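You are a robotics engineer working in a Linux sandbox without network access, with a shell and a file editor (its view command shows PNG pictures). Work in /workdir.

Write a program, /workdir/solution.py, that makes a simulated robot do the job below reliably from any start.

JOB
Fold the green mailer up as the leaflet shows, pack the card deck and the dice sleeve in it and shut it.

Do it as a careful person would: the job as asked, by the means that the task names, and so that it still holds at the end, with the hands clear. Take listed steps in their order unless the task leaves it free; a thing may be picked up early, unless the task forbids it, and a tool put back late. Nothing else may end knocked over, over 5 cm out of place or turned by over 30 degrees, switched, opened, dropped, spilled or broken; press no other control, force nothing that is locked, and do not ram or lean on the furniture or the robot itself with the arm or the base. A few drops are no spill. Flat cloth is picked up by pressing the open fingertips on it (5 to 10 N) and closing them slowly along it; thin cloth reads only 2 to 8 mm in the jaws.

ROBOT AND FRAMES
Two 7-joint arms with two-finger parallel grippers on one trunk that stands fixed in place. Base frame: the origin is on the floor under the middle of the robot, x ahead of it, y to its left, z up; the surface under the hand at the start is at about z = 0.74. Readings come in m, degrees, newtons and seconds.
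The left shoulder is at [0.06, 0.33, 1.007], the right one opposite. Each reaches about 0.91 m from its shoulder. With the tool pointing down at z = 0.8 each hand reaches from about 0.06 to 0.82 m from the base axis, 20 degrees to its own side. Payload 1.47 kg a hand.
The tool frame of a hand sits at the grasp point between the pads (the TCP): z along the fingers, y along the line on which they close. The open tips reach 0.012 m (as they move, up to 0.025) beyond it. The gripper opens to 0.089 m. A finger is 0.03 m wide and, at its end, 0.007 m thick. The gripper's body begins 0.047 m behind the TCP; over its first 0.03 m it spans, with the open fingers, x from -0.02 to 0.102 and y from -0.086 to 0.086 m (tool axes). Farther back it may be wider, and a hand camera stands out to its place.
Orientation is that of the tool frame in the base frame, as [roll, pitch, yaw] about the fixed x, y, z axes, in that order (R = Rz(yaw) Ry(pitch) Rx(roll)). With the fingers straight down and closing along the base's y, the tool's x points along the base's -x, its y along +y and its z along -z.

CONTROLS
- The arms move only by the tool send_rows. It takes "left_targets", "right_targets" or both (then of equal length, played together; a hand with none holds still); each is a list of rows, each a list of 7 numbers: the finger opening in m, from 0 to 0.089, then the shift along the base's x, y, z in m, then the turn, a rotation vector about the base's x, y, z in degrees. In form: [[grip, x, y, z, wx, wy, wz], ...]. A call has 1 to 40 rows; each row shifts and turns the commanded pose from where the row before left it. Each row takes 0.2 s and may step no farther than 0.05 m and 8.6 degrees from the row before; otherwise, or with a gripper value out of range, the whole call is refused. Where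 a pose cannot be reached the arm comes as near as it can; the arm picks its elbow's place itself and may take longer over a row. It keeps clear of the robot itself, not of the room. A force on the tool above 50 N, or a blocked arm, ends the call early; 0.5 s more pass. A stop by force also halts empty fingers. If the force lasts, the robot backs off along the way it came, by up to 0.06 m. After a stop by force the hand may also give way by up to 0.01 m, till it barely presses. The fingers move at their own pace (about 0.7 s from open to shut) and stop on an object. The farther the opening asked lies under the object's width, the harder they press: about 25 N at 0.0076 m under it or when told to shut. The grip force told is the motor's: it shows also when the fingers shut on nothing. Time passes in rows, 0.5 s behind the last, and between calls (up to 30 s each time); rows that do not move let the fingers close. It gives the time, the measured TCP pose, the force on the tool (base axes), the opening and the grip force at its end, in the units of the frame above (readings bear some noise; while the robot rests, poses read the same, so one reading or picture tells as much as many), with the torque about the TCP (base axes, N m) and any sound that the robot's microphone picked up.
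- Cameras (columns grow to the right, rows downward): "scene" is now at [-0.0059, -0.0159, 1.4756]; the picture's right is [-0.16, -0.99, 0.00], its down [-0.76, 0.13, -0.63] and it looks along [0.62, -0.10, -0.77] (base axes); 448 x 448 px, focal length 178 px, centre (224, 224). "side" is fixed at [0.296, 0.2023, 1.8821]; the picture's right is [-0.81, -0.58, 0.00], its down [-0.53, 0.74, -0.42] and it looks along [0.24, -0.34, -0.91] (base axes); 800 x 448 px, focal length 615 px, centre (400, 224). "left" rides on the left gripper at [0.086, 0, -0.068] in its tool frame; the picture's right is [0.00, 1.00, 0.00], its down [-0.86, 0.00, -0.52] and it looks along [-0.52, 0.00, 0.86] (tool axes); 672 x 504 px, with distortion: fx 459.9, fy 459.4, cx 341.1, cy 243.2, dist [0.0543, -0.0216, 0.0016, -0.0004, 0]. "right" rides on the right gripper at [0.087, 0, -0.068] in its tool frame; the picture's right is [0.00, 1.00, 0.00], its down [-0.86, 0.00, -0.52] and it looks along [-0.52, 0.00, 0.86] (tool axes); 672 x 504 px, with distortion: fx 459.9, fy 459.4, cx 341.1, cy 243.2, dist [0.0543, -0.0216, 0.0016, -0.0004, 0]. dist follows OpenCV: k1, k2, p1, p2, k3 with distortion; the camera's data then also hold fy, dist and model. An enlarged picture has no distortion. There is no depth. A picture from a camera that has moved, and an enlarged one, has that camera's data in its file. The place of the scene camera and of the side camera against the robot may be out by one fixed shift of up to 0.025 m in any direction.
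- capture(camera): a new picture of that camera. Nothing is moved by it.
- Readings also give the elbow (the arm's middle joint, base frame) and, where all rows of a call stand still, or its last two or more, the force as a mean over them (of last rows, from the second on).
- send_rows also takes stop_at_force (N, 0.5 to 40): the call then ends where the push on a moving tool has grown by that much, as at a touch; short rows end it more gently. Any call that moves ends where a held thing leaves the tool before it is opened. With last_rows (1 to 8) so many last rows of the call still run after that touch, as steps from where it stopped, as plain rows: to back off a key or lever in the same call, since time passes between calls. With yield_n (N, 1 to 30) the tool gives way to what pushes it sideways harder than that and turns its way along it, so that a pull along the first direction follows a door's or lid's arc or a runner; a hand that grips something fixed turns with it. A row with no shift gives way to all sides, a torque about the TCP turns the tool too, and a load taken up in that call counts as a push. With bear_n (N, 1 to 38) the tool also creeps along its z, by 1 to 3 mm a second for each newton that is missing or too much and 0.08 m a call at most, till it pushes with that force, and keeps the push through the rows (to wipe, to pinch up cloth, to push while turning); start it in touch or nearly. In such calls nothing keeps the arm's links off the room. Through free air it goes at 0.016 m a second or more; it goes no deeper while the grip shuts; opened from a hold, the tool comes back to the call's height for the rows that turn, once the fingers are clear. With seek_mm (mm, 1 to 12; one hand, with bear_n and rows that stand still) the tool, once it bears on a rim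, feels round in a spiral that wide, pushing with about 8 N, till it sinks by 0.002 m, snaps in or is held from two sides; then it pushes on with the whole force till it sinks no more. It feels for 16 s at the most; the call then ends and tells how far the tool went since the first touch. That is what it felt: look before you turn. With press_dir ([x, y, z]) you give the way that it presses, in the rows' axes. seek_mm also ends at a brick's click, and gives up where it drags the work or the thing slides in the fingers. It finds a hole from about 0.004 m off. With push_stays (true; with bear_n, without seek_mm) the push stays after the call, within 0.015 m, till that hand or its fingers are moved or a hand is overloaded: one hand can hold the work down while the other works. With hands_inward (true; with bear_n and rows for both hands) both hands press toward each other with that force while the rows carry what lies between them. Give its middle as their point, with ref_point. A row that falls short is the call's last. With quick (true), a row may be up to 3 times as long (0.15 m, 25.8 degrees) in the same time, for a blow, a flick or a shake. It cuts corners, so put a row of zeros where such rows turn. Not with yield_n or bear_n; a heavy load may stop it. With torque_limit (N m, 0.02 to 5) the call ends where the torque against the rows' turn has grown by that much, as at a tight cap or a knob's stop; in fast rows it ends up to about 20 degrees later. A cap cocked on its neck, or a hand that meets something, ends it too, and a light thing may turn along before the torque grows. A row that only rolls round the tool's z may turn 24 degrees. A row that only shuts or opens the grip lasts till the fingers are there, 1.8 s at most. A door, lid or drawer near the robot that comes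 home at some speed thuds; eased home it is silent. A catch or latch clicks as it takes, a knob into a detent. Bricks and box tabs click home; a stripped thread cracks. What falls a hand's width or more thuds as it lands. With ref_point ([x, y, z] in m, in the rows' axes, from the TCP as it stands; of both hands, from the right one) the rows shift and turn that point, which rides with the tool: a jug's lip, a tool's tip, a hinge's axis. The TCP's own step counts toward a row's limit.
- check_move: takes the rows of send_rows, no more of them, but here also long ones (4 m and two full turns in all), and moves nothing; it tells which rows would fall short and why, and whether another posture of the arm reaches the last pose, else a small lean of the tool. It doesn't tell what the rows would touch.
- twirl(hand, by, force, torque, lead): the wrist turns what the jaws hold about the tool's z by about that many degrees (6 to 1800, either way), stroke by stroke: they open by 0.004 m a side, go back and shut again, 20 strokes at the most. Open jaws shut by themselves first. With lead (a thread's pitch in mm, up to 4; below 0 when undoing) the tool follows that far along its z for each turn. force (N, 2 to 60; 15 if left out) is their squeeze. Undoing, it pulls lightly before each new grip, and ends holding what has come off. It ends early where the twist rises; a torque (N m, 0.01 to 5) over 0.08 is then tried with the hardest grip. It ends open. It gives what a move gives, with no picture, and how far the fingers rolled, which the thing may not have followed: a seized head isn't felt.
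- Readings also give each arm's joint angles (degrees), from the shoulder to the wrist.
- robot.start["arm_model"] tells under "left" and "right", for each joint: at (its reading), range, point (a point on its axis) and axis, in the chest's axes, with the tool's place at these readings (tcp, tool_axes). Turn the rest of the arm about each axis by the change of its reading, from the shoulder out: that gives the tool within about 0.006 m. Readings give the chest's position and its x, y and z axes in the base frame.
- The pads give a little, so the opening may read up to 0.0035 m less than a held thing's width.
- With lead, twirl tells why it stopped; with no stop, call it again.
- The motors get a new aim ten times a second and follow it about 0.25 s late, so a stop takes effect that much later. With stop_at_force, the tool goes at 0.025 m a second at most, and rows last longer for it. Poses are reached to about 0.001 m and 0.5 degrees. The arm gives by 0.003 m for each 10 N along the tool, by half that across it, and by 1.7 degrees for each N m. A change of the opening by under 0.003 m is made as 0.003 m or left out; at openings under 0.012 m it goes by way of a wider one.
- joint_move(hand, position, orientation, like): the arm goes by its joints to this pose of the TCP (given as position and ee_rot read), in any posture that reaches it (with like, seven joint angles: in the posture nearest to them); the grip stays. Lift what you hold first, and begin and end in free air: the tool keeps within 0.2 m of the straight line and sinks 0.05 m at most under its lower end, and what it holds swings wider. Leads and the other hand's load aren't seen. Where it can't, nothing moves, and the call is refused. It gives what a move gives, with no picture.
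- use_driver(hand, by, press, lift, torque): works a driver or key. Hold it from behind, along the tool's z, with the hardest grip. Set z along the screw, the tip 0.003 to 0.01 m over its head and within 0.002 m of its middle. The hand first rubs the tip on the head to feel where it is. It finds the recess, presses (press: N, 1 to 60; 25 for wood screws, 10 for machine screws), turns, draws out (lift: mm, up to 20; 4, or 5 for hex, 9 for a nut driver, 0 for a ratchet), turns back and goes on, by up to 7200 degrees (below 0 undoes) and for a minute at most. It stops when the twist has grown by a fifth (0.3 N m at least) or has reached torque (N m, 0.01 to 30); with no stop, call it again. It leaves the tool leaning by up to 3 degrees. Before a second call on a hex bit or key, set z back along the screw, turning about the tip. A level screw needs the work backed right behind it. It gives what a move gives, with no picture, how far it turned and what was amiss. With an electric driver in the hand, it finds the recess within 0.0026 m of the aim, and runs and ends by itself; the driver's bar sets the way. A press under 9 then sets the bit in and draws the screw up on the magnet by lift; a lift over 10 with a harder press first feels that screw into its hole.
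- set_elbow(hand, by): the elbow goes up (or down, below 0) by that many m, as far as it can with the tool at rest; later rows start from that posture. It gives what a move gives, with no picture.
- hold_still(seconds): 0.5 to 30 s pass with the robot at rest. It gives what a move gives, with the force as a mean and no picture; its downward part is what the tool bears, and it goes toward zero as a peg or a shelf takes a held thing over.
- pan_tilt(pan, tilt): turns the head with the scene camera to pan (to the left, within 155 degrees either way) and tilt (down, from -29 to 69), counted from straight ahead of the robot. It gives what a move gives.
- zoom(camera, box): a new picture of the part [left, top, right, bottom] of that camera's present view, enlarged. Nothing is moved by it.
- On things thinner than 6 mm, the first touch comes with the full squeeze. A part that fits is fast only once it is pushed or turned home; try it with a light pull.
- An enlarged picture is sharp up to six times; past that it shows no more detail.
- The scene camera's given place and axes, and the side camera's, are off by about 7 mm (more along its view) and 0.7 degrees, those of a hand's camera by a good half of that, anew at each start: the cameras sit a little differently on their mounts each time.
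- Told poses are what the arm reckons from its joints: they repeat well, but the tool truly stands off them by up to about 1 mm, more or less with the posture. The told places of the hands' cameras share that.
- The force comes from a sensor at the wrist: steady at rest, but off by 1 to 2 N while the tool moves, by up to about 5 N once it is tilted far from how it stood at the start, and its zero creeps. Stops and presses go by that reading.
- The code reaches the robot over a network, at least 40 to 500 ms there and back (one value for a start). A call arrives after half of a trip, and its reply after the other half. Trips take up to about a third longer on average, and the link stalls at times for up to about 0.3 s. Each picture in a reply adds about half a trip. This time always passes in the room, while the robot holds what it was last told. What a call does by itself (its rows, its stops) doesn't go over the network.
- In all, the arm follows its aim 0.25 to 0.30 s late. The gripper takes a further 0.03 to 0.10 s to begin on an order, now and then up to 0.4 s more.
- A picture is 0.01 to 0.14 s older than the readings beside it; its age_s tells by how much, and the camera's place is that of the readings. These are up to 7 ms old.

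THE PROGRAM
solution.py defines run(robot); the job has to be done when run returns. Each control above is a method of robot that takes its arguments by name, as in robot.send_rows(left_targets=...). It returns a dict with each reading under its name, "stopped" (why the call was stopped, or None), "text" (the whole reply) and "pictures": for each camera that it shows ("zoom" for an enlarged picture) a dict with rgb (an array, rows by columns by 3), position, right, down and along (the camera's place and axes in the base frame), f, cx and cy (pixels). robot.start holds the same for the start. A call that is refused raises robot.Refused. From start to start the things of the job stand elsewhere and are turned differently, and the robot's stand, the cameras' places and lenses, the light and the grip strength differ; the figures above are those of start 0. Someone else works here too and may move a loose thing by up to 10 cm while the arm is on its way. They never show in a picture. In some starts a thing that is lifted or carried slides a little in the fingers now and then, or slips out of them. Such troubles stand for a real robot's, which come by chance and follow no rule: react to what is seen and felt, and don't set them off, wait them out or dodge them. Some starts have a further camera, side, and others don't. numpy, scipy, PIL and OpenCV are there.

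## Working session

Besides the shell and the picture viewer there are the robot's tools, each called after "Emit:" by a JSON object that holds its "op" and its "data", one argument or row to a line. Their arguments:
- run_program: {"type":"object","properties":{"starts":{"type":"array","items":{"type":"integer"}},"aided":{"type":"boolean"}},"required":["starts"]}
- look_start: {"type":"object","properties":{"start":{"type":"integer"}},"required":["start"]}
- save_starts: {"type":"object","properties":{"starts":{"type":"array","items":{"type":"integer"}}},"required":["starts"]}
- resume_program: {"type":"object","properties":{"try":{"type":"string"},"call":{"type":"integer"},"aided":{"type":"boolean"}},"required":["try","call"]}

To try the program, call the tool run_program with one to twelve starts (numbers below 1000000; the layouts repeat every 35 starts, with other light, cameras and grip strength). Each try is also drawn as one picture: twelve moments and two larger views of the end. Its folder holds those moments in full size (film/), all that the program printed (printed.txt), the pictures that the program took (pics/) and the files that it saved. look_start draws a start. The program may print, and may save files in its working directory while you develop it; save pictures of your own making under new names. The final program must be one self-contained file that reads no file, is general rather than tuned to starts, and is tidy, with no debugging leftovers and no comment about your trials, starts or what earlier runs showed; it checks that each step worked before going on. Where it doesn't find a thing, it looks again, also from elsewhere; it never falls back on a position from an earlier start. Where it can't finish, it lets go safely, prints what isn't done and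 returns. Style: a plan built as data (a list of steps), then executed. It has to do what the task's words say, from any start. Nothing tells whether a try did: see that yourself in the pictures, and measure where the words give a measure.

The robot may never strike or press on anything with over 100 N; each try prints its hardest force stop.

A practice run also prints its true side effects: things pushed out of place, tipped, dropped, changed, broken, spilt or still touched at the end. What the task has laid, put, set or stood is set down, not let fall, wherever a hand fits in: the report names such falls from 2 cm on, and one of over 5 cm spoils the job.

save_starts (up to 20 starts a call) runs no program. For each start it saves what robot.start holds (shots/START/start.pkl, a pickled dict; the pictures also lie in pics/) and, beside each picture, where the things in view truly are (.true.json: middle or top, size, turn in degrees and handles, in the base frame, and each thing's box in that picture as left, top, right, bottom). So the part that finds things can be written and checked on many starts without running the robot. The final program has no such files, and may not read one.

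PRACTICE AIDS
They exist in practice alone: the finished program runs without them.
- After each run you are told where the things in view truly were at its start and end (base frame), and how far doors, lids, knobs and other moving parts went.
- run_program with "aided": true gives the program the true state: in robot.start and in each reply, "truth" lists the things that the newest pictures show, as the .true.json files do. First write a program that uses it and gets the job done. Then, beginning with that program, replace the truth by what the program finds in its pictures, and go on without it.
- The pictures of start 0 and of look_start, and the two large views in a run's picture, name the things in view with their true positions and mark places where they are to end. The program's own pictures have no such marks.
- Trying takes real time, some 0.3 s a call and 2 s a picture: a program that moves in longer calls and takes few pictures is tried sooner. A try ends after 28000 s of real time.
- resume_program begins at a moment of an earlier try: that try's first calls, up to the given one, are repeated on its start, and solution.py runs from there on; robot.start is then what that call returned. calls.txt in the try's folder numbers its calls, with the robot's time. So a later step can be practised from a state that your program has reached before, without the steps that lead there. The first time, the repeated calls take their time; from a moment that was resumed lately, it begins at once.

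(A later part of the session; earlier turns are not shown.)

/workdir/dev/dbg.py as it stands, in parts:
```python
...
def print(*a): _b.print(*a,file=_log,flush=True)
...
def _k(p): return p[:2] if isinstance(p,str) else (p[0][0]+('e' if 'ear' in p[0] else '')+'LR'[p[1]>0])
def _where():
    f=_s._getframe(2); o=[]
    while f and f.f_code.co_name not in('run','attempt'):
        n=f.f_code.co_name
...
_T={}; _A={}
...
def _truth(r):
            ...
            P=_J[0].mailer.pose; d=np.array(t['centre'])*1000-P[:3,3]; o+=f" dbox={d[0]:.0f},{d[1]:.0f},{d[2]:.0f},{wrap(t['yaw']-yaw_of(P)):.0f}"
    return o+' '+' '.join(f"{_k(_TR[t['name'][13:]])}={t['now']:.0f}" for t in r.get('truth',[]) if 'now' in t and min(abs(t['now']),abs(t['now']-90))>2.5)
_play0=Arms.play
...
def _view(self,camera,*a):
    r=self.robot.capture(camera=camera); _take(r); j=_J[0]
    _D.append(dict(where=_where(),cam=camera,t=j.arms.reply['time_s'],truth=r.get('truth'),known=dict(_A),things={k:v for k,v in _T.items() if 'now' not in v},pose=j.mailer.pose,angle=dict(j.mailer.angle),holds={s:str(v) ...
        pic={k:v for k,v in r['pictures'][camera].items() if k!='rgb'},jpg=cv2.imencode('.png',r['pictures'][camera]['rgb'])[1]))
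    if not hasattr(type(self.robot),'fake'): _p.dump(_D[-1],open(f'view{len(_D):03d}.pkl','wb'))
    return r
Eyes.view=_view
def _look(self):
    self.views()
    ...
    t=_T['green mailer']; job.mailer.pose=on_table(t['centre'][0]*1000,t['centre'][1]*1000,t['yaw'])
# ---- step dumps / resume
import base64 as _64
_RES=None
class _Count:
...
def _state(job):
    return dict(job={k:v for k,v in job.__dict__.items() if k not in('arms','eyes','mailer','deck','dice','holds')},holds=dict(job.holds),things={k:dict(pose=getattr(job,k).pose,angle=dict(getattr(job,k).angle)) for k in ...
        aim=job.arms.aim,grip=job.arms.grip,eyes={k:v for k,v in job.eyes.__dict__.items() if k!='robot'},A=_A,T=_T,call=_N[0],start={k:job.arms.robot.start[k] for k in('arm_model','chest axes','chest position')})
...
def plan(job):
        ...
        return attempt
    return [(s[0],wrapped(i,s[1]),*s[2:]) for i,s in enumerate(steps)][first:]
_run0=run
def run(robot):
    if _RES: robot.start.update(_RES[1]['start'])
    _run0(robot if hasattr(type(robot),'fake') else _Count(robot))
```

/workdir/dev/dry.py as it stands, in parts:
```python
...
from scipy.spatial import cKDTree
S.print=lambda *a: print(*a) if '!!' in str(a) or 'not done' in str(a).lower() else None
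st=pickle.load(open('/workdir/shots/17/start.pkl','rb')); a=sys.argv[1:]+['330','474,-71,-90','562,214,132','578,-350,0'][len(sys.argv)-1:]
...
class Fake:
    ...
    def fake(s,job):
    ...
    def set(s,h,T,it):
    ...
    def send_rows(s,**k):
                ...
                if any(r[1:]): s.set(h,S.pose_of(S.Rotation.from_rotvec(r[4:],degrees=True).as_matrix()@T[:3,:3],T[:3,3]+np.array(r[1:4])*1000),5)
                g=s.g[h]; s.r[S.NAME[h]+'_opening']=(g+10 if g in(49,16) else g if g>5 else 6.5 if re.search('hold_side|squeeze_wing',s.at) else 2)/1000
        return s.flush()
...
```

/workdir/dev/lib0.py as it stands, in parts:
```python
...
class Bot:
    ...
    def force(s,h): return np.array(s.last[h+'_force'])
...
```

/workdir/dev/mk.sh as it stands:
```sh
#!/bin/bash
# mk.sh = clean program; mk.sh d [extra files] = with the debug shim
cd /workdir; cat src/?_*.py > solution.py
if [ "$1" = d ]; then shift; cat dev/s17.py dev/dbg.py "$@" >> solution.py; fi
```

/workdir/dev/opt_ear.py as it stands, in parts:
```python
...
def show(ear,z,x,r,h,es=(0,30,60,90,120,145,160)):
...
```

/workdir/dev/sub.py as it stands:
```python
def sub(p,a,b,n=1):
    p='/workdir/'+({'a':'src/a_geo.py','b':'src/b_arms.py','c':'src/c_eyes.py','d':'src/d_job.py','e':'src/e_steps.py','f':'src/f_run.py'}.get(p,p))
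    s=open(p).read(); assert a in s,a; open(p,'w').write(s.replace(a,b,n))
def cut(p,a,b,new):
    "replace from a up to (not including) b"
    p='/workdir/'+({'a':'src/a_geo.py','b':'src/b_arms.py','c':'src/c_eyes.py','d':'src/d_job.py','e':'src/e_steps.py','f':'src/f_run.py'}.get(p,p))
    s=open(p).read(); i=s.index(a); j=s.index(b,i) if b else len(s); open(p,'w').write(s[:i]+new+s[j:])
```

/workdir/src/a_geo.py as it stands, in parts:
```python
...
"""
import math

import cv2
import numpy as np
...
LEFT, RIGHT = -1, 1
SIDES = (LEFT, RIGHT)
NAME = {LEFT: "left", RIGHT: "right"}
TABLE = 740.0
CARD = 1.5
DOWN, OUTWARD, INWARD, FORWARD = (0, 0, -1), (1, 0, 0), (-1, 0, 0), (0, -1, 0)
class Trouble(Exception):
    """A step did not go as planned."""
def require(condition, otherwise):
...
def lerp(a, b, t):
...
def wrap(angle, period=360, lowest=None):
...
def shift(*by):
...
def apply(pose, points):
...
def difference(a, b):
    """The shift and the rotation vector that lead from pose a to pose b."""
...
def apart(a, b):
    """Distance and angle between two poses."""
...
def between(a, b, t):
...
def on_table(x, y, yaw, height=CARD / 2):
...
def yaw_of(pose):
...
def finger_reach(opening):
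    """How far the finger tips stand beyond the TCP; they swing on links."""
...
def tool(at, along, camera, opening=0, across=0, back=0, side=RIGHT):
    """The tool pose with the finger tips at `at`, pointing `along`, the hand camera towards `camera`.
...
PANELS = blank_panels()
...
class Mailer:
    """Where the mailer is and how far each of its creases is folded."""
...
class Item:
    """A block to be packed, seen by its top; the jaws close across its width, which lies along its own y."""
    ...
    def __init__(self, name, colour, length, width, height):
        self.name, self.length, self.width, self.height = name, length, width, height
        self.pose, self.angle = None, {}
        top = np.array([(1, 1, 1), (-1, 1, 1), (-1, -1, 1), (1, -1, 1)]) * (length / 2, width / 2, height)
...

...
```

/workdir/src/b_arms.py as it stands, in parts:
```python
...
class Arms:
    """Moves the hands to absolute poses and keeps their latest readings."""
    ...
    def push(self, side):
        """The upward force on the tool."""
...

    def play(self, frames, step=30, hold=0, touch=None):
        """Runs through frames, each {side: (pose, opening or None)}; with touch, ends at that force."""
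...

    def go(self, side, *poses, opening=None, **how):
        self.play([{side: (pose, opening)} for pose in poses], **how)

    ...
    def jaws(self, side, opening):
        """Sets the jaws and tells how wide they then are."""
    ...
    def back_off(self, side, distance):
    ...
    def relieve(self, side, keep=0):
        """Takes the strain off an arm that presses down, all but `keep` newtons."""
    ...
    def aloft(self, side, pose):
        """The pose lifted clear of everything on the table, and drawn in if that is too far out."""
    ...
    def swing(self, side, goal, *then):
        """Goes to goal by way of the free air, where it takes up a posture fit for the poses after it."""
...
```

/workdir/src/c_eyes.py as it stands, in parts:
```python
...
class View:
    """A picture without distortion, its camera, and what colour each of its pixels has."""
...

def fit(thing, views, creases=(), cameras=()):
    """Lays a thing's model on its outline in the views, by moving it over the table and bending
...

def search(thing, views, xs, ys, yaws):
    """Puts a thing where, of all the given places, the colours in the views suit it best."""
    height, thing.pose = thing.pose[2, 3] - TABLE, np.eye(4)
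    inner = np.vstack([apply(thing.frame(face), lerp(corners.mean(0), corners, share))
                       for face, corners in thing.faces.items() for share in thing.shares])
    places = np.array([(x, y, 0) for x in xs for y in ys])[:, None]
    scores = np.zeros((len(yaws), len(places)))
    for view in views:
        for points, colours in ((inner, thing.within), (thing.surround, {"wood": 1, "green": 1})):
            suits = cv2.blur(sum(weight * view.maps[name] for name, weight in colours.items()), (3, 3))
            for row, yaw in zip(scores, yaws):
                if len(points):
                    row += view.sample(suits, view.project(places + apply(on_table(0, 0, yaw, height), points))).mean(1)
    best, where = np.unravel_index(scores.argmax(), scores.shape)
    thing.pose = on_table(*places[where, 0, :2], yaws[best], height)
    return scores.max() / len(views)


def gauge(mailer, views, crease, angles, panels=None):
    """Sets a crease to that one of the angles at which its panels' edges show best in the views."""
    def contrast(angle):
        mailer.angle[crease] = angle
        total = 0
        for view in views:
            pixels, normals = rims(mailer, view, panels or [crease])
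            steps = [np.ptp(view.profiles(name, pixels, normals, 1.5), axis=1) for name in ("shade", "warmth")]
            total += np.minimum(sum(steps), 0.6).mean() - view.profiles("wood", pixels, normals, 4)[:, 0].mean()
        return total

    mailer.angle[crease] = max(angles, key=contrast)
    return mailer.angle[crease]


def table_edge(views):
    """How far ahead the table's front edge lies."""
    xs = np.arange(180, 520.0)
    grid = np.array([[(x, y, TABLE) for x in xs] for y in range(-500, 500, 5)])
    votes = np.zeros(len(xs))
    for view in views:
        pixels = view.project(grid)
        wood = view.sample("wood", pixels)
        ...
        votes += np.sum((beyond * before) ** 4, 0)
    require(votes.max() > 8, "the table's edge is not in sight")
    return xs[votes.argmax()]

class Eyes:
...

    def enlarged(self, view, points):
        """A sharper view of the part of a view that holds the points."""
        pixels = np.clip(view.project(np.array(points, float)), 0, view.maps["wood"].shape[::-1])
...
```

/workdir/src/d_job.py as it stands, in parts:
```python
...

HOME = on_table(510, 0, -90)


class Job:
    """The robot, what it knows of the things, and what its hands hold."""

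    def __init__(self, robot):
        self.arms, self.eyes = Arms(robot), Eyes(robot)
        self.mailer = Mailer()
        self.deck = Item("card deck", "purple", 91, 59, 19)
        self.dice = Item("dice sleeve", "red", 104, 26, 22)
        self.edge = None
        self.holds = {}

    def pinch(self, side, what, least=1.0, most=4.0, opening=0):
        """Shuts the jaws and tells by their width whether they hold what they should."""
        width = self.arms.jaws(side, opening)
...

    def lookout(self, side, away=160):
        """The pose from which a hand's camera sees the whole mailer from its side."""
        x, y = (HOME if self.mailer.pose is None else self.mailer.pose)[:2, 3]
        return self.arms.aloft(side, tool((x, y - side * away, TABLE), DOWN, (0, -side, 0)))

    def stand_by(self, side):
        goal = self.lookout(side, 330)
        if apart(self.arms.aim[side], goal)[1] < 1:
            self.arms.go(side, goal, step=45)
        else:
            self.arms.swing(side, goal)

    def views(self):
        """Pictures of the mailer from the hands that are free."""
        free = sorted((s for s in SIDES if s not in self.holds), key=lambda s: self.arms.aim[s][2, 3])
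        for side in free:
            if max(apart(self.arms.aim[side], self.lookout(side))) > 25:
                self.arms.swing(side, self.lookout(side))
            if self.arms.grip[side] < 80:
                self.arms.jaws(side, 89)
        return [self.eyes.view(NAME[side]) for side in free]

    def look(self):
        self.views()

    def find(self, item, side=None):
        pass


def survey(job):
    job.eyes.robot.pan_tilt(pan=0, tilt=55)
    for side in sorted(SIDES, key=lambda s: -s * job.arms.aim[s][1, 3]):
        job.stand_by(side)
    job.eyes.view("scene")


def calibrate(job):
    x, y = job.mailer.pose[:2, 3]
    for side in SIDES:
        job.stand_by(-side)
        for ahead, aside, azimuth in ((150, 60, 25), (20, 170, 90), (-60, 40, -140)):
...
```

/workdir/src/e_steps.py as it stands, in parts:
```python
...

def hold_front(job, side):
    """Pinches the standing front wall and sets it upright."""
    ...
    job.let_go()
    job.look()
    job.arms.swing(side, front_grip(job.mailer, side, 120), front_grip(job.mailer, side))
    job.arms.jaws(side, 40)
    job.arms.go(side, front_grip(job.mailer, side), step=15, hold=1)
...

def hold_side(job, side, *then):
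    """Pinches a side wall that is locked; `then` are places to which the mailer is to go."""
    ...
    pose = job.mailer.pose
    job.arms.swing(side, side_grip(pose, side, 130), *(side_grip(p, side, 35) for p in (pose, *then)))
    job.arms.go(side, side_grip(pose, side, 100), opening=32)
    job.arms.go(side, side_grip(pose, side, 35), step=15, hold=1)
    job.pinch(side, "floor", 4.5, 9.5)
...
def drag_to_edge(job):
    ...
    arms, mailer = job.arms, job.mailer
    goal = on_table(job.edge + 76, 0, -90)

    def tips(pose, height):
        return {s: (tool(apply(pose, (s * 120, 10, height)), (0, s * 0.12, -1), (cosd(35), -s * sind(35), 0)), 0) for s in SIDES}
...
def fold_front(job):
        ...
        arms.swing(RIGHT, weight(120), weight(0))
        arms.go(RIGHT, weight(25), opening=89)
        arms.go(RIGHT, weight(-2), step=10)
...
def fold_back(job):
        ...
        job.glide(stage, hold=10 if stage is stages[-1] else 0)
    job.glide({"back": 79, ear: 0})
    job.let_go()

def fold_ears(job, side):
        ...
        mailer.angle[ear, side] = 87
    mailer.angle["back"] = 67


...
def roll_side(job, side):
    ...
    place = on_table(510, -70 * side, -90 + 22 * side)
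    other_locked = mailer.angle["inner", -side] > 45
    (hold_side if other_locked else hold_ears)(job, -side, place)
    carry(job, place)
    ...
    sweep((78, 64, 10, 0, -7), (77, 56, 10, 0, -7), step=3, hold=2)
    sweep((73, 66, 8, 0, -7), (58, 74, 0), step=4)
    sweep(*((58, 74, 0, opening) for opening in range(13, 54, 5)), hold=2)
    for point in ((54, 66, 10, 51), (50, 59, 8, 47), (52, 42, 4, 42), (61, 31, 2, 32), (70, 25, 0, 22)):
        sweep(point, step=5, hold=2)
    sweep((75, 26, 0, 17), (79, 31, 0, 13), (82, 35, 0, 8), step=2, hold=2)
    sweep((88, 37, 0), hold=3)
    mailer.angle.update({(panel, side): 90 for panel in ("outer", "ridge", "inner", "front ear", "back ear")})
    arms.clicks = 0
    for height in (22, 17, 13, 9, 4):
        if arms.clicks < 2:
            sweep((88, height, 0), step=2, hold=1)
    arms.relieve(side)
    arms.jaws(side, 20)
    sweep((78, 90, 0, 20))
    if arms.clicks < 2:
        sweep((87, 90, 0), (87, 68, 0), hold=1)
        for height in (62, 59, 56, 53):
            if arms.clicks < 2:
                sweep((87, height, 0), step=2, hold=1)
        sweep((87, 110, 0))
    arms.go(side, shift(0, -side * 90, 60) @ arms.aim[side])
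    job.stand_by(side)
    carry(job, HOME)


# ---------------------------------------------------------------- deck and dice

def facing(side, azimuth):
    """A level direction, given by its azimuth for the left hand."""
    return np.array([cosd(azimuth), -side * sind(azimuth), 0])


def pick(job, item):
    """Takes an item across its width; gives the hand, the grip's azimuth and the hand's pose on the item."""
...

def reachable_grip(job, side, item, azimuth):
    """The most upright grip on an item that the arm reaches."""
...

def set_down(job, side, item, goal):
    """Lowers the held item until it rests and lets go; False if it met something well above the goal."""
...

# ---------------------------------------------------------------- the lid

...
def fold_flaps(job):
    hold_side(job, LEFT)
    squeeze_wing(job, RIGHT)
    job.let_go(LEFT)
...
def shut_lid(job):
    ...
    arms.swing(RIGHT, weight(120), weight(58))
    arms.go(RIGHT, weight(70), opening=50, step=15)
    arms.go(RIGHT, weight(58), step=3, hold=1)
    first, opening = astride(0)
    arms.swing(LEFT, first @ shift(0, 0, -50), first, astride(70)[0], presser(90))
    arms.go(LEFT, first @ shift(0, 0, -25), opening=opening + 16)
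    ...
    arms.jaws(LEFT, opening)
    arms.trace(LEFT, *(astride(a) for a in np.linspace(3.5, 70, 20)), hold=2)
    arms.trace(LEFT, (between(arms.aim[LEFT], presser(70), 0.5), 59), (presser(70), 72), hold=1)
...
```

```bash
cd /workdir && dev/py - <<'E'
from sub import *
sub('a','import math\n','import math\nimport re\n')
cut('b','    def play(self','    def go(self','''    def divided(self, frames, step):
        """The frames with as many between them as keep each step short."""
        last, parts = dict(self.aim), []
        for frame in frames:
            gaps = np.array([apart(last[s], pose) for s, (pose, _) in frame.items()])
            count = max(1, math.ceil(np.max(gaps / (step, 7)) - 1e-6))
            parts += [{s: (between(last[s], pose, k / count), opening) for s, (pose, opening) in frame.items()}
                      for k in range(1, count + 1)]
            last.update({s: pose for s, (pose, _) in frame.items()})
        return parts

    def play(self, frames, step=30, hold=0, touch=None):
        """Runs through frames, each {side: (pose, opening or None)}; with touch, ends at that force."""
        frames = frames + frames[-1:] * hold
        options = {"stop_at_force": touch} if touch else {}
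        while frames:
            frames = self.divided(frames, step)
            rows, done = {s: [] for s in frames[0]}, 40
            for frame in frames[:done]:
                for s, (pose, opening) in frame.items():
                    offset, twist = difference(self.aim[s], pose)
                    self.aim[s], self.grip[s] = pose, self.grip[s] if opening is None else opening
                    rows[s].append(np.r_[self.grip[s] / 1000, offset / 1000, twist].round(7).tolist())
            self.reply = self.robot.send_rows(**{f"{NAME[s]}_targets": rows[s] for s in rows}, **options)
            self.clicks += self.reply["text"].count("click")
            stopped = self.reply["stopped"]
            if stopped or any("reach" in key for key in self.reply):
                missed = max(apart(self.aim[s], self.pose(s))[0] for s in rows)
                self.aim.update({s: self.pose(s) for s in rows})
                # Lifting off a panel also counts as losing a held thing; a true loss shows in the jaws' width.
                emptied = re.search(r"row (\\d+).*left the tool", stopped or "")
                if emptied:
                    done = min(int(emptied[1]), len(frames) - 1)
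                elif stopped and touch:
                    return
                else:
                    require(not stopped and missed < 15, stopped or "a pose is out of reach")
            frames = frames[done:]

''')
cut('c','def search(','def table_edge','''def search(thing, views, xs, ys, yaws):
    """The likeliest of the given places for a thing by the colours in the views, each with its score."""
    height = thing.pose[2, 3] - TABLE
    flat = np.linalg.inv(thing.pose)
    inner = np.vstack([apply(flat @ thing.frame(face), lerp(corners.mean(0), corners, share))
                       for face, corners in thing.faces.items() for share in thing.shares])
    places = np.array([(x, y, 0) for x in xs for y in ys])[:, None]
    scores = np.zeros((len(yaws), len(places)))
    for view in views:
        for points, colours in ((inner, thing.within), (thing.surround, {"wood": 1, "green": 1})):
            suits = cv2.blur(sum(weight * view.maps[name] for name, weight in colours.items()), (3, 3))
            for row, yaw in zip(scores, yaws if len(points) else ()):
                row += view.sample(suits, view.project(places + apply(on_table(0, 0, yaw, height), points))).mean(1)
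    best = scores.max(1)
    peaks = np.flatnonzero((best >= np.roll(best, 1)) & (best >= np.roll(best, -1)))
    return [(on_table(*places[scores[k].argmax(), 0, :2], yaws[k], height), best[k] / len(views))
            for k in sorted(peaks, key=lambda k: -best[k])[:6]]


def gauge(mailer, views, crease):
    """Sets a crease to the angle at which the edges of its panels show best in the views."""
    panels = [panel for panel in PANELS if crease in (panel, PANELS[panel][0])]

    def contrast(angle):
        mailer.angle[crease] = angle
        total = 0
        for view in views:
            pixels, normals = rims(mailer, view, panels)
            steps = [np.ptp(view.profiles(name, pixels, normals, 1.5), axis=1) for name in ("shade", "warmth")]
            total += np.minimum(sum(steps), 0.6).mean() - view.profiles("wood", pixels, normals, 4)[:, 0].mean()
        return total

    mailer.angle[crease] = max(range(-12, 130, 2), key=contrast)


def locate_mailer(mailer, views, area, creases=()):
    """Finds the mailer where it is thought to be, or else within the area; gauges the given creases."""
    pose, angles = mailer.pose, mailer.angle

    def fits_from(guess):
        mailer.pose, mailer.angle = guess, dict(angles)
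        if creases:
            fit(mailer, views)
            for crease in creases:
                gauge(mailer, views, crease)
        walls = [crease for crease in ("front", "back") if mailer.angle[crease] > 20]
        if fit(mailer, views, walls + ["lid"] * ("back" in walls)) > 0.6:
            return True
        mailer.pose, mailer.angle = pose, angles
        return False

    yaws = yaw_of(pose) + (np.arange(-80, 81, 5) if angles["back"] > 20 else np.arange(-180, 180, 6))
    return fits_from(pose) or any(fits_from(guess) for guess, _ in search(mailer, views, *area, yaws))


def locate_item(item, views, area, close=True):
    """Finds an item within the area; from close by, its outline has to fit too."""
    before = item.pose
    item.pose, score = search(item, views, *area, np.arange(0, 180, 6))[0]
    if score > 1 and (not close or fit(item, views) > 0.5):
        return True
    item.pose = before
    return False


def around(pose, radius, step):
    """An area to search: the x and the y of its places."""
    return [centre + np.arange(-radius, radius + 1, step) for centre in pose[:2, 3]]


''')
sub('c','''    require(votes.max() > 8, "the table's edge is not in sight")
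    return xs[votes.argmax()]''','''    return xs[votes.argmax()] if votes.max() > 8 else None''')
sub('c','''"""How far ahead the table's front edge lies."""''','''"""How far ahead the table's front edge lies; None if it does not show."""''')
cut('c','''
    def enlarged''',None,'')
sub('a','''        self.pose, self.angle = None, {}''','''        self.pose, self.angle, self.seen = on_table(0, 0, 0, 0), {}, False''')

cut('d','HOME = ','    def pinch','''HOME = on_table(510, 0, -90)


class Job:
    """The robot, what it knows of the things, and what its hands hold."""

    def __init__(self, robot):
        self.arms, self.eyes = Arms(robot), Eyes(robot)
        self.mailer = Mailer(HOME)
        self.deck = Item("card deck", "purple", 91, 59, 19)
        self.dice = Item("dice sleeve", "red", 104, 26, 22)
        self.edge = None
        self.holds = {}
        self.sight, self.sighted = [], None

''')
cut('d','    def lookout',None,'''    def lookout(self, side, away=160):
        """The pose from which a hand's camera sees the whole mailer from its side."""
        x, y = self.mailer.pose[:2, 3]
        return self.arms.aloft(side, tool((x, y - side * away, TABLE), DOWN, (0, -side, 0)))

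    def stand_by(self, side):
        goal = self.lookout(side, 330)
        if apart(self.arms.aim[side], goal)[1] < 1:
            self.arms.go(side, goal, step=45)
        else:
            self.arms.swing(side, goal)

    def free_hands(self):
        return sorted((s for s in SIDES if s not in self.holds), key=lambda s: self.arms.aim[s][2, 3])

    def view_from(self, side, pose):
        if max(apart(self.arms.aim[side], pose)) > 25:
            self.arms.swing(side, pose)
        if self.arms.grip[side] < 80:
            self.arms.jaws(side, 89)
        return self.eyes.view(NAME[side])

    def vantages(self):
        """Views of the table from one place after another, each with the area that it is searched in."""
        ahead = np.arange(self.edge, self.edge + 460, 8)
        for side in self.free_hands():
            self.stand_by(side)
        yield [self.eyes.view("scene")], (ahead, np.arange(-600, 601, 7))
        for side in self.free_hands():
            for y, outward in ((330, 1), (200, -1)):
                pose = tool((self.edge + 200, -side * y, TABLE), DOWN, (0, -side * outward, 0))
                yield [self.view_from(side, self.arms.aloft(side, pose))], (ahead, np.arange(-600, 601, 7))
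            self.stand_by(side)

    def look(self, *creases):
        """Finds the mailer with the cameras of the free hands, and gauges the given creases."""
        mailer, vantages = self.mailer, self.vantages()
        if self.sighted is self.arms.reply and not creases:
            return self.sight
        for _ in range(4):
            expected = mailer.pose
            self.sight = [self.view_from(side, self.lookout(side)) for side in self.free_hands()]
            if locate_mailer(mailer, self.sight, around(expected, 130, 10), creases):
                if apart(expected, mailer.pose)[0] < 50:
                    self.sighted = self.arms.reply
                    return self.sight
            elif not any(locate_mailer(mailer, views, area, creases) for views, area in vantages):
                break
        raise Trouble("the mailer is not to be found")

    def confirm(self, side):
        """Makes sure with a hand's camera that the mailer is still where it was seen."""
        found, _, _, expected = match_outline(self.mailer, self.eyes.view(NAME[side]), 5)
        require(found.sum() >= 0.4 * expected, "the mailer has moved")

    def stand_clear(self):
        """Puts down or lets go what the hands hold, and takes them up and away."""
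        arms = self.arms
        for side in sorted(SIDES, key=lambda s: s in self.holds):
            held = self.holds.pop(side, None)
            if isinstance(held, Item) and arms.opening(side) > held.width - 8:
                arms.go(side, shift(0, 0, 20) @ arms.aim[side], *held.way_back)
                arms.go(side, shift(0, 0, -42) @ arms.aim[side], step=5, touch=7)
            if arms.aim[side][2, 3] < arms.HIGH - 20:
                arms.relieve(side)
                if held or arms.opening(side) > arms.grip[side] + 1:
                    arms.jaws(side, min(89, arms.opening(side) + 20))
                arms.back_off(side, 70)
        for side in self.free_hands():
            self.stand_by(side)
        self.sighted = None


def survey(job):
    """Finds the table's edge and the blank: roughly with the head's camera, then with the hands'."""
    job.eyes.robot.pan_tilt(pan=0, tilt=55)
    for side in sorted(SIDES, key=lambda s: -s * job.arms.aim[s][1, 3]):
        job.stand_by(side)
    scene = [job.eyes.view("scene")]
    job.edge = table_edge(scene) or table_edge([job.eyes.view(NAME[side]) for side in SIDES])
    require(job.edge, "the table's edge is not to be found")
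    locate_mailer(job.mailer, scene, (job.edge + np.arange(50, 400, 15), np.arange(-400, 401, 15)))
    job.edge = table_edge(job.look()) or job.edge


def calibrate(job):
    """Learns how the hand cameras sit on their mounts, from views all round the flat blank."""
    job.look()
    views, (x, y) = [], job.mailer.pose[:2, 3]
    for side in SIDES:
        job.stand_by(-side)
        for ahead, aside, azimuth in ((150, 60, 25), (20, 170, 90), (-60, 40, -140)):
            pose = tool((x + ahead, y - side * aside, TABLE), DOWN, facing(side, azimuth))
            views.append(job.view_from(side, job.arms.aloft(side, pose)))
    fit(job.mailer, views, cameras=NAME.values())
    if min(agreement(job.mailer, view) for view in views) < 0.7:
        job.eyes.mounts.clear()
        raise Trouble("the views of the blank do not agree")
    job.edge = table_edge(views) or job.edge
''')
sub('d','''        found, _, _, expected = match_outline(self.mailer, self.eyes.view(NAME[side]), 5)
        require(found.sum() >= 0.4 * expected, "the mailer has moved")''','''        require(agreement(self.mailer, self.eyes.view(NAME[side])) > 0.4, "the mailer has moved")''')
sub('c','def fit(thing','''def agreement(thing, view):
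    """The share of a thing's outline that shows where it should."""
    found, _, _, clear = match_outline(thing, view, 4)
    return (found.sum() + 1) / (clear + 1)


def fit(thing''')

# ---- steps
cut('e','def hold_front','def hold_side','''def hold_front(job, side, height=34):
    """Pinches the standing front wall and sets it upright."""
    if job.holds.get(side) == "front":
        return
    arms, mailer = job.arms, job.mailer
    job.let_go()
    job.look()
    arms.swing(side, front_grip(mailer, side, 120), front_grip(mailer, side, height))
    job.confirm(-side)
    arms.jaws(side, 32)
    arms.go(side, front_grip(mailer, side, height), step=15, hold=1)
    job.pinch(side, "front")
    job.glide({"front": max(86, mailer.angle["front"])})


''')
sub('e','''for p in (pose, *then)))
    job.arms.go(side, side_grip(pose, side, 100)''','''for p in (pose, *then)))
    job.confirm(-side)
    job.arms.go(side, side_grip(pose, side, 100)''')
sub('e','''for p in (pose, *then)))
    arms.go(side, side_grip(pose, side, 80)''','''for p in (pose, *then)))
    job.confirm(-side)
    arms.go(side, side_grip(pose, side, 80)''')
sub('e','''    goal = on_table(job.edge + 76, 0, -90)

''','''
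''')
sub('e','''        job.look()
        start = mailer.pose
''','''        job.edge = table_edge(job.look()) or job.edge
        start, goal = mailer.pose, on_table(job.edge + 76, 0, -90)
''')
sub('e','''        arms.go(RIGHT, weight(25), opening=89)''','''        job.confirm(LEFT)
        arms.go(RIGHT, weight(25), opening=89)''')
sub('e','''    job.glide({"back": 79, ear: 0})
    job.let_go()''','''    job.glide({"back": 79, ear: 0})
    job.let_go()''')
sub('e','''    mailer.angle["back"] = 67
''','''    mailer.angle["back"] = 66
    if side == RIGHT:
        job.let_go()
''')
sub('e','''    sweep((73, 66, 8, 0, -7), (58, 74, 0), step=4)
    sweep(*((58, 74, 0, opening) for opening in range(13, 54, 5)), hold=2)
    for point in ((54, 66, 10, 51), (50, 59, 8, 47), (52, 42, 4, 42), (61, 31, 2, 32), (70, 25, 0, 22)):
        sweep(point, step=5, hold=2)
''','''    sweep((73, 66, 8, 0, -7), (62, 72, 0), step=4)
    sweep(*((62, 72, 0, opening) for opening in range(13, 64, 5)), hold=2)
    for point in ((60, 65, 10, 62), (55, 61, 9, 53), (50, 58, 8, 47), (52, 42, 4, 42), (61, 31, 2, 32), (70, 25, 0, 22)):
        sweep(point, step=5, hold=2)
        require(arms.push(side) < 13, "the side flap is in the fingers' way")
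''')
cut('e','''    mailer.angle.update({(panel, side): 90 for panel in ("outer"''','''# ---------------------------------------------------------------- deck and dice''','''    mailer.angle.update({(panel, side): 90 for panel in ("outer", "ridge", "inner", "front ear", "back ear")})
    job.pinch(side, "floor", 4.5, 12)
    arms.clicks = 0
    for height in (22, 17, 13, 9, 5):
        if arms.clicks < 2 and arms.push(side) < 36:
            sweep((88, height, 0), step=2, hold=1)
    arms.relieve(side)
    arms.jaws(side, 20)
    del job.holds[side]
    sweep((78, 90, 0, 20))
    for v in (0, 20, -20):
        for height in (90, 68, 62, 59, 56, 53, 50, 68):
            if arms.clicks < 2:
                arms.go(side, shift(*v * pose[:3, 1]) @ mark(88, height, 0)[0], opening=0, step=3 + 12 * (height > 65), hold=1)
    sweep((88, 110, 0, arms.grip[side]))
    arms.go(side, shift(0, -side * 90, 60) @ arms.aim[side])
    require(arms.clicks, "the tabs did not click into their slots")
    job.locked.add(side)
    job.stand_by(side)
    carry(job, HOME)
    job.let_go()


''')
sub('e','''    other_locked = mailer.angle["inner", -side] > 45
    (hold_side if other_locked else hold_ears)(job, -side, place)''','''    if side in job.locked:
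        return
    (hold_side if job.locked else hold_ears)(job, -side, place)''')
sub('d','self.holds = {}\n','self.holds, self.locked = {}, set()\n')
cut('e','def pick(job','def reachable_grip','''def hover(job, item):
    """Brings a hand over an item until its camera sees it there; gives the hand, its azimuth and its grip."""
    arms = job.arms
    side = LEFT if item.pose[1, 3] > 0 else RIGHT
    job.stand_by(-side)
    azimuth = -70
    for attempt in range(5):
        azimuth = wrap(-side * yaw_of(item.pose), 180, np.clip(azimuth - 90, -170, -150))
        grip = reachable_grip(job, side, item, azimuth)
        above = shift(0, 0, 110) @ grip
        distance, angle = apart(arms.aim[side], above)
        if attempt and distance < 8 and angle < 6:
            return side, azimuth, grip
        if attempt == 0 or angle > 30:
            arms.swing(side, above, grip)
        arms.go(side, above, opening=min(89, item.width + 40), hold=2)
        item.seen = locate_item(item, [job.eyes.view(NAME[side])], around(item.pose, 120, 5))
        if not item.seen:
            break
    return None


def find(job, item):
    """Looks for an item where it was last, then all over the table, and ends with a hand over it."""
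    approach = item.seen and hover(job, item)
    for views, area in () if approach else job.vantages():
        approach = locate_item(item, views, area, close=False) and hover(job, item)
        if approach:
            break
    require(approach, f"the {item.name} is not to be found")
    return approach


def take(job, side, item, grip):
    """Takes an item across its width and lifts it; gives the hand's pose on the item."""
    arms = job.arms
    arms.go(side, shift(0, 0, 110) @ grip, shift(0, 0, 30) @ grip)
    arms.go(side, grip, step=5, hold=1, touch=10)
    require(apart(arms.pose(side), grip)[0] < 6, f"the fingers came down on the {item.name}")
    arms.go(side, grip)
    job.pinch(side, item, item.width - 7, item.width + 5, item.width - 10)
    item.way_back = [shift(0, 0, 40) @ grip]
    arms.go(side, *item.way_back, step=15)
    require(arms.opening(side) > item.width - 8, f"the {item.name} slipped out")
    return np.linalg.inv(item.pose) @ grip


''')
cut('e','def set_down','# ---------------------------------------------------------------- the lid','''def bring(job, side, item, *way):
    """Carries the held item along a way, by which it can also be brought back."""
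    item.way_back = [*way[::-1], *item.way_back]
    job.arms.go(side, *way, hold=1)
    require(job.arms.opening(side) > item.width - 8, f"the {item.name} slipped out")


def set_down(job, side, item, goal):
    """Lowers the held item until it rests, and lets go."""
    arms = job.arms
    arms.go(side, shift(0, 0, -2) @ goal, step=5, hold=1, touch=7)
    require(arms.pose(side)[2, 3] < goal[2, 3] + 18, f"something is in the way of the {item.name}")
    arms.jaws(side, item.width + 8)
    del job.holds[side]
    arms.go(side, shift(0, 0, 70) @ arms.aim[side], step=15)


def clear_away(job, item):
    """Puts an item aside where the blank will not sweep it along."""
    side, _, grip = find(job, item)
    if abs(item.pose[1, 3]) > 390:
        return
    hold = take(job, side, item, grip)
    place = on_table(max(470, job.edge + 110), -410 * side, yaw_of(item.pose), 0)
    bring(job, side, item, shift(0, 0, 40) @ place @ hold)
    set_down(job, side, item, place @ hold)
    item.pose = place


def packed(job, item):
    """Whether an item is seen to lie flat in the tray."""
    views, tray, before = job.look(), job.mailer.pose, item.pose
    for level in (CARD, CARD + job.deck.height):
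        item.pose = on_table(0, 0, 0, level)
        if locate_item(item, views, around(tray, 50, 4)):
            corners = apply(np.linalg.inv(tray) @ item.pose, item.faces["top"])
            if (abs(corners[:, :2]) < (88, 56)).all():
                return True
    item.pose = before
    return False


def pack(job, item):
    """Lays the deck on the floor of the tray, or the dice across the deck."""
    if packed(job, item):
        return
    arms, pose = job.arms, job.mailer.pose
    side, azimuth, grip = find(job, item)
    hold = take(job, side, item, grip)
    if item is job.deck:
        goal, goal_azimuth = pose @ tool((0, -9, 6.75), DOWN, (0, -1, 0), item.width), -180
    else:
        goal, goal_azimuth = pose @ tool((0, -14, 26.5), (0, 0.11, -1), (-1, 0, 0), item.width, side=side), -90
    goal = shift(0, 0, hold[2, 3] + finger_reach(item.width) * hold[2, 2] - 6) @ goal
    lift = shift(0, 0, 75 if item is job.deck else 55)
    forward = shift(*-20 * pose[:3, 1])
    beside = shift(*side * 270 * pose[:3, 0]) @ forward @ lift @ goal
    raised = shift(0, 0, 75) @ grip
    bring(job, side, item, raised, *swivel(side, raised, azimuth, beside, goal_azimuth - side * (yaw_of(pose) + 90)))
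    job.confirm(-side)
    bring(job, side, item, forward @ lift @ goal, lift @ goal)
    set_down(job, side, item, goal)
    arms.go(side, shift(0, 0, 40) @ forward @ forward @ arms.aim[side])
    require(packed(job, item), f"the {item.name} does not lie in the tray")


''')
sub('e','    hold_side(job, LEFT)\n    squeeze','    hold_front(job, LEFT, 46)\n    squeeze')
sub('e','''    first, opening = astride(0)
''','''    angles = np.linspace(np.clip(mailer.angle["lid"], 0, 66), 70, 21)
    first, opening = astride(angles[0])
''')
sub('e','astride(a) for a in np.linspace(3.5, 70, 20)','astride(a) for a in angles[1:]')
sub('e','''    arms.go(RIGHT, weight(70), opening=50, step=15)''','''    job.confirm(LEFT)
    arms.go(RIGHT, weight(70), opening=50, step=15)''')
sub('a','self.pose, self.angle, self.seen = on_table(0, 0, 0, 0), {}, False','self.pose, self.angle, self.seen, self.way_back = on_table(0, 0, 0, 0), {}, False, []')
E
cat > src/f_run.py <<'E'


# ---------------------------------------------------------------- the plan

def plan(job):
    """The steps in their order: (what it does, action, its arguments, the angles that creases must then have)."""
    def ears(side):
        return {("front ear", side): (70, 112), ("back ear", side): (70, 112)}

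    return [
        ("find the blank", survey, (), {}),
        ("put the card deck aside", clear_away, (job.deck,), {}),
        ("put the dice sleeve aside", clear_away, (job.dice,), {}),
        ("slide the blank to the table's edge", drag_to_edge, (), {}),
        ("calibrate the hand cameras", calibrate, (), {}),
        ("fold up the front wall", fold_front, (), {"front": (65, 105)}),
        ("fold up the back wall", fold_back, (), {"back": (60, 105)}),
        ("fold in the right ears", fold_ears, (RIGHT,), ears(RIGHT)),
        ("fold in the left ears", fold_ears, (LEFT,), ears(LEFT)),
        ("set the back wall upright", raise_back, (), {"back": (72, 100)}),
        ("roll in the right side wall", roll_side, (RIGHT,), {("outer", RIGHT): (84, 96)}),
        ("roll in the left side wall", roll_side, (LEFT,), {("outer", LEFT): (84, 96)}),
        ("pack the card deck", pack, (job.deck,), {}),
        ("pack the dice sleeve", pack, (job.dice,), {}),
        ("fold the wings and the tuck", fold_flaps, (),
         {"tuck": (70, 110), ("wing", LEFT): (86, 125), ("wing", RIGHT): (86, 125)}),
        ("shut the lid", shut_lid, (), {"lid": (66, 96)}),
        ("press the lid home", press_lid, (), {"lid": (88, 96)}),
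    ]


def carry_out(job, action, arguments, angles, again):
    """Does one step and checks it; a step that is done again starts from a new look."""
    if again:
        job.stand_clear()
        if action is not survey:
            job.look(*angles)
    action(job, *arguments)
    if angles:
        job.look(*angles)
    for crease, (least, most) in angles.items():
        require(least <= job.mailer.angle[crease] <= most, f"a crease stands at {job.mailer.angle[crease]:.0f} degrees")


def run(robot):
    job = Job(robot)
    steps, failures = plan(job), 0
    while steps and failures < 4:
        name, *step = steps[0]
        try:
            carry_out(job, *step, again=failures > 0)
            steps, failures = steps[1:], 0
        except (Trouble, robot.Refused) as trouble:
            print(f"Could not {name}: {trouble}")
            failures += 1
    try:
        job.stand_clear()
    except (Trouble, robot.Refused) as trouble:
        print(f"Could not take the hands clear: {trouble}")
    print("Not done: " + "; ".join(step[0] for step in steps) if steps else "The mailer is folded, packed and shut.")
E
dev/py - <<'E'
from sub import *
cut('dev/dbg.py','def _look(self):','# ---- step dumps','''def _terr(th,name,per=360):
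    t=_T.get(name)
    if not t: return np.round([*th.pose[:2,3],yaw_of(th.pose)]).tolist()
    return 'err='+','.join(f'{x:.1f}' for x in (*(th.pose[:2,3]-np.array(t['centre'][:2])*1000),wrap(yaw_of(th.pose)-t['yaw']-90*(name=='card deck'),per)))
_Q=[0]; _fit0=fit
def fit(*a,**k): _Q[0]=_fit0(*a,**k); return _Q[0]
_look0=Job.look
def _look(self,*c):
    if hasattr(type(self.eyes.robot),'fake'):
        [self.view_from(s,self.lookout(s)) for s in self.free_hands()]; self.eyes.robot.fake(self); return []
    n=len(_D); r=_look0(self,*c); m=self.mailer
    if len(_D)>n: print('  look',_where().split('<')[-1],f'v{len(_D)} q={_Q[0]:.2f}',_terr(m,'green mailer'),' '.join(f'{_k(k)}={m.angle[k]:.0f}/{_A.get(k,0):.0f}' for k in dict.fromkeys(('front','back','lid')+c) if abs(m.angle[k])>3 or k in c),f'edge={self.edge}'*int(m.angle['front']<20))
    return r
Job.look=_look
_li0=locate_item; _se0=search; _S=[0]
def search(*a): r=_se0(*a); _S[0]=r[0][1]; return r
def locate_item(item,*a,**k):
    _Q[0]=0; r=_li0(item,*a,**k); print('  item',item.name[:4],_where().split('<')[0],f'v{len(_D)} {r} s={_S[0]:.2f} q={_Q[0]:.2f}',_terr(item,item.name,180) if r else ''); return r
_ag0=agreement
def agreement(*a):
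    r=_ag0(*a)
    if r<.85: print('  agree',_where(),f'v{len(_D)} {r:.2f}')
    return r
def _fake(r):
    global survey,calibrate,locate_item,agreement,table_edge,packed,View
    def survey(job):
        job.edge=r.edge; [job.stand_by(s) for s in SIDES]; job.mailer.pose=on_table(*r.box)
        for it,p in zip((job.deck,job.dice),r.items): it.pose=on_table(*p,0); it.seen=True
    locate_item=agreement=lambda *a,**k:1; table_edge=lambda v:None; View=lambda *a:None; globals()['fit']=lambda *a,**k:1; n=[0]
    def packed(job,item): job.look(); n[0]+=1; return n[0]%2==0
''')
sub('dev/dbg.py','''    return r
Eyes.view=_view''','''    return View(camera,r['pictures'][camera],self.mounts)
Eyes.view=_view''')
sub('dev/dbg.py',"things={k:v","mounts=dict(self.mounts),things={k:v")
sub('dev/dbg.py',"not in('run','attempt')","not in('run','attempt','carry_out')")
sub('dev/dbg.py',"not in('arms','eyes','mailer','deck','dice','holds')","not in('arms','eyes','mailer','deck','dice','holds','sight','sighted')")
sub('dev/dbg.py',"dict(pose=getattr(job,k).pose,angle=dict(getattr(job,k).angle))","dict(pose=getattr(job,k).pose,angle=dict(getattr(job,k).angle),seen=getattr(getattr(job,k),'seen',0))")
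sub('dev/dbg.py',"    if _RES: robot.start","    if hasattr(type(robot),'fake'): _fake(robot)\n    if _RES: robot.start")
sub('dev/dbg.py',"[first:]","[first:_END]")
sub('dev/dbg.py',"_RES=None","_RES=None; _END=99")
sub('dev/dbg.py',"    return o+' '+' '.join","""    for s,it in _J[0].holds.items():
        if isinstance(it,Item):
            for t in r.get('truth',[]):
                if t['name']==it.name: o+=' held='+','.join(f'{x:.0f}' for x in apply(np.linalg.inv(_J[0].arms.pose(s)),np.array(t['centre'])*1000))+f" tilt={t.get('tilt')}"
    return o+' '+' '.join""")
sub('dev/dry.py',"'not done' in str(a).lower()","'not ' in str(a).lower()")
sub('dev/dry.py',"hold_side|squeeze_wing","hold_side|squeeze_wing|pinch<roll_side")
E
dev/mk.sh d; for e in 260 422; do echo $e; PAN=1 python3 dev/dry.py $e $((e+170)),-100,-119 $((e+250)),200,124 $((e+250)),-400,-151 ; done
```

```text
260
  !! margin -65 [83, -47, -15, 143, -23, 66, -14] swing<fold_front:827
glide<fold_front:839 l:IKERR=-7
fold_back:861 r:cam/wR=1
hold_ears<roll_side:924 l:ink/feL=2 l:knu/feL=-0 l:ink/beL=2
relieve:344<hold_ears<roll_side:924 l:ink/feL=2 l:knu/feL=-0 l:ink/beL=2
roll_side:956 r:ink/oR=1 r:ink/rR=1
relieve<roll_side:957 r:ink/oR=1 r:ink/rR=1
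roll_side:956 l:ink/oL=1 l:ink/rL=1
relieve<roll_side:957 l:ink/oL=1 l:ink/rL=1
bring<pack:1110 l:J7lim=4
set_down<pack:1113 r:ouu/li=2 r:out/li=2 r:ouu/tu=1 r:out/tu=2
squeeze_wing<fold_flaps:1173 r:knu/wR=-1 r:ink/wR=-1 r:out/wR=-1
squeeze_wing<fold_flaps:1173 r:bod/wR=-1
squeeze_wing<fold_flaps:1173 r:bod/wR=-0 r:knu/wR=2
fold_tuck<fold_flaps:1176 l:knu/tu=-1 l:ink/tu=1 l:out/tu=2
fold_tuck<fold_flaps:1176 l:bod/tu=-0
fold_tuck<fold_flaps:1176 l:bod/tu=-0
fold_tuck<fold_flaps:1176 l:bod/tu=-0
squeeze_wing<fold_flaps:1177 l:ink/wL=-1 l:knu/wL=-1 l:out/wL=-1
squeeze_wing<fold_flaps:1177 l:bod/wL=-1
squeeze_wing<fold_flaps:1177 l:bod/wL=-0 l:knu/wL=2
shut_lid:1216 l:knu/tu=0 l:ink/tu=-1 l:out/tu=-1 l:bod/tu=-0 l:ouu/tu=-1
shut_lid:1217 l:ink/tu=1 l:bod/tu=-0 l:ouu/tu=-0 l:out/tu=0 l:ouu/li=1 l:out/li=0
shut_lid:1218 l:ouu/li=1 l:out/li=1 l:ink/tu=-0 l:bod/tu=-1 l:ouu/tu=-1 l:out/tu=-0
422
  !! margin 5 [75, -27, -30, 129, -18, 55, -39] swing<fold_front:827
fold_back:861 r:cam/wR=1
hold_ears<roll_side:924 l:ink/feL=2 l:knu/feL=-0 l:ink/beL=2
relieve:344<hold_ears<roll_side:924 l:knu/feL=-0 l:ink/feL=2 l:ink/beL=2
roll_side:956 r:ink/oR=1 r:ink/rR=1
relieve<roll_side:957 r:ink/oR=1 r:ink/rR=1
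roll_side:956 l:ink/oL=1 l:ink/rL=1
relieve<roll_side:957 l:ink/oL=1 l:ink/rL=1
bring<pack:1110 l:J7lim=4
set_down<pack:1113 r:ouu/li=2 r:out/li=2 r:out/tu=2 r:ouu/tu=1
squeeze_wing<fold_flaps:1173 r:ink/wR=-1 r:knu/wR=-1 r:out/wR=-1
squeeze_wing<fold_flaps:1173 r:bod/wR=-1
squeeze_wing<fold_flaps:1173 r:bod/wR=-0 r:knu/wR=2
fold_tuck<fold_flaps:1176 l:knu/tu=-1 l:ink/tu=1 l:out/tu=2
fold_tuck<fold_flaps:1176 l:bod/tu=-0
fold_tuck<fold_flaps:1176 l:bod/tu=-0
fold_tuck<fold_flaps:1176 l:bod/tu=-0
squeeze_wing<fold_flaps:1177 l:knu/wL=-1 l:ink/wL=-1 l:out/wL=-1
squeeze_wing<fold_flaps:1177 l:bod/wL=-1
squeeze_wing<fold_flaps:1177 l:bod/wL=-0 l:knu/wL=2
shut_lid:1216 l:knu/tu=0 l:ink/tu=-1 l:out/tu=-1 l:bod/tu=-0 l:ouu/tu=-1
shut_lid:1217 l:out/tu=0 l:bod/tu=-0 l:ouu/tu=-0 l:ink/tu=1 l:out/li=0 l:ouu/li=1
shut_lid:1218 l:out/li=1 l:ouu/li=1 l:out/tu=-0 l:bod/tu=-1 l:ouu/tu=-1 l:ink/tu=-0
```

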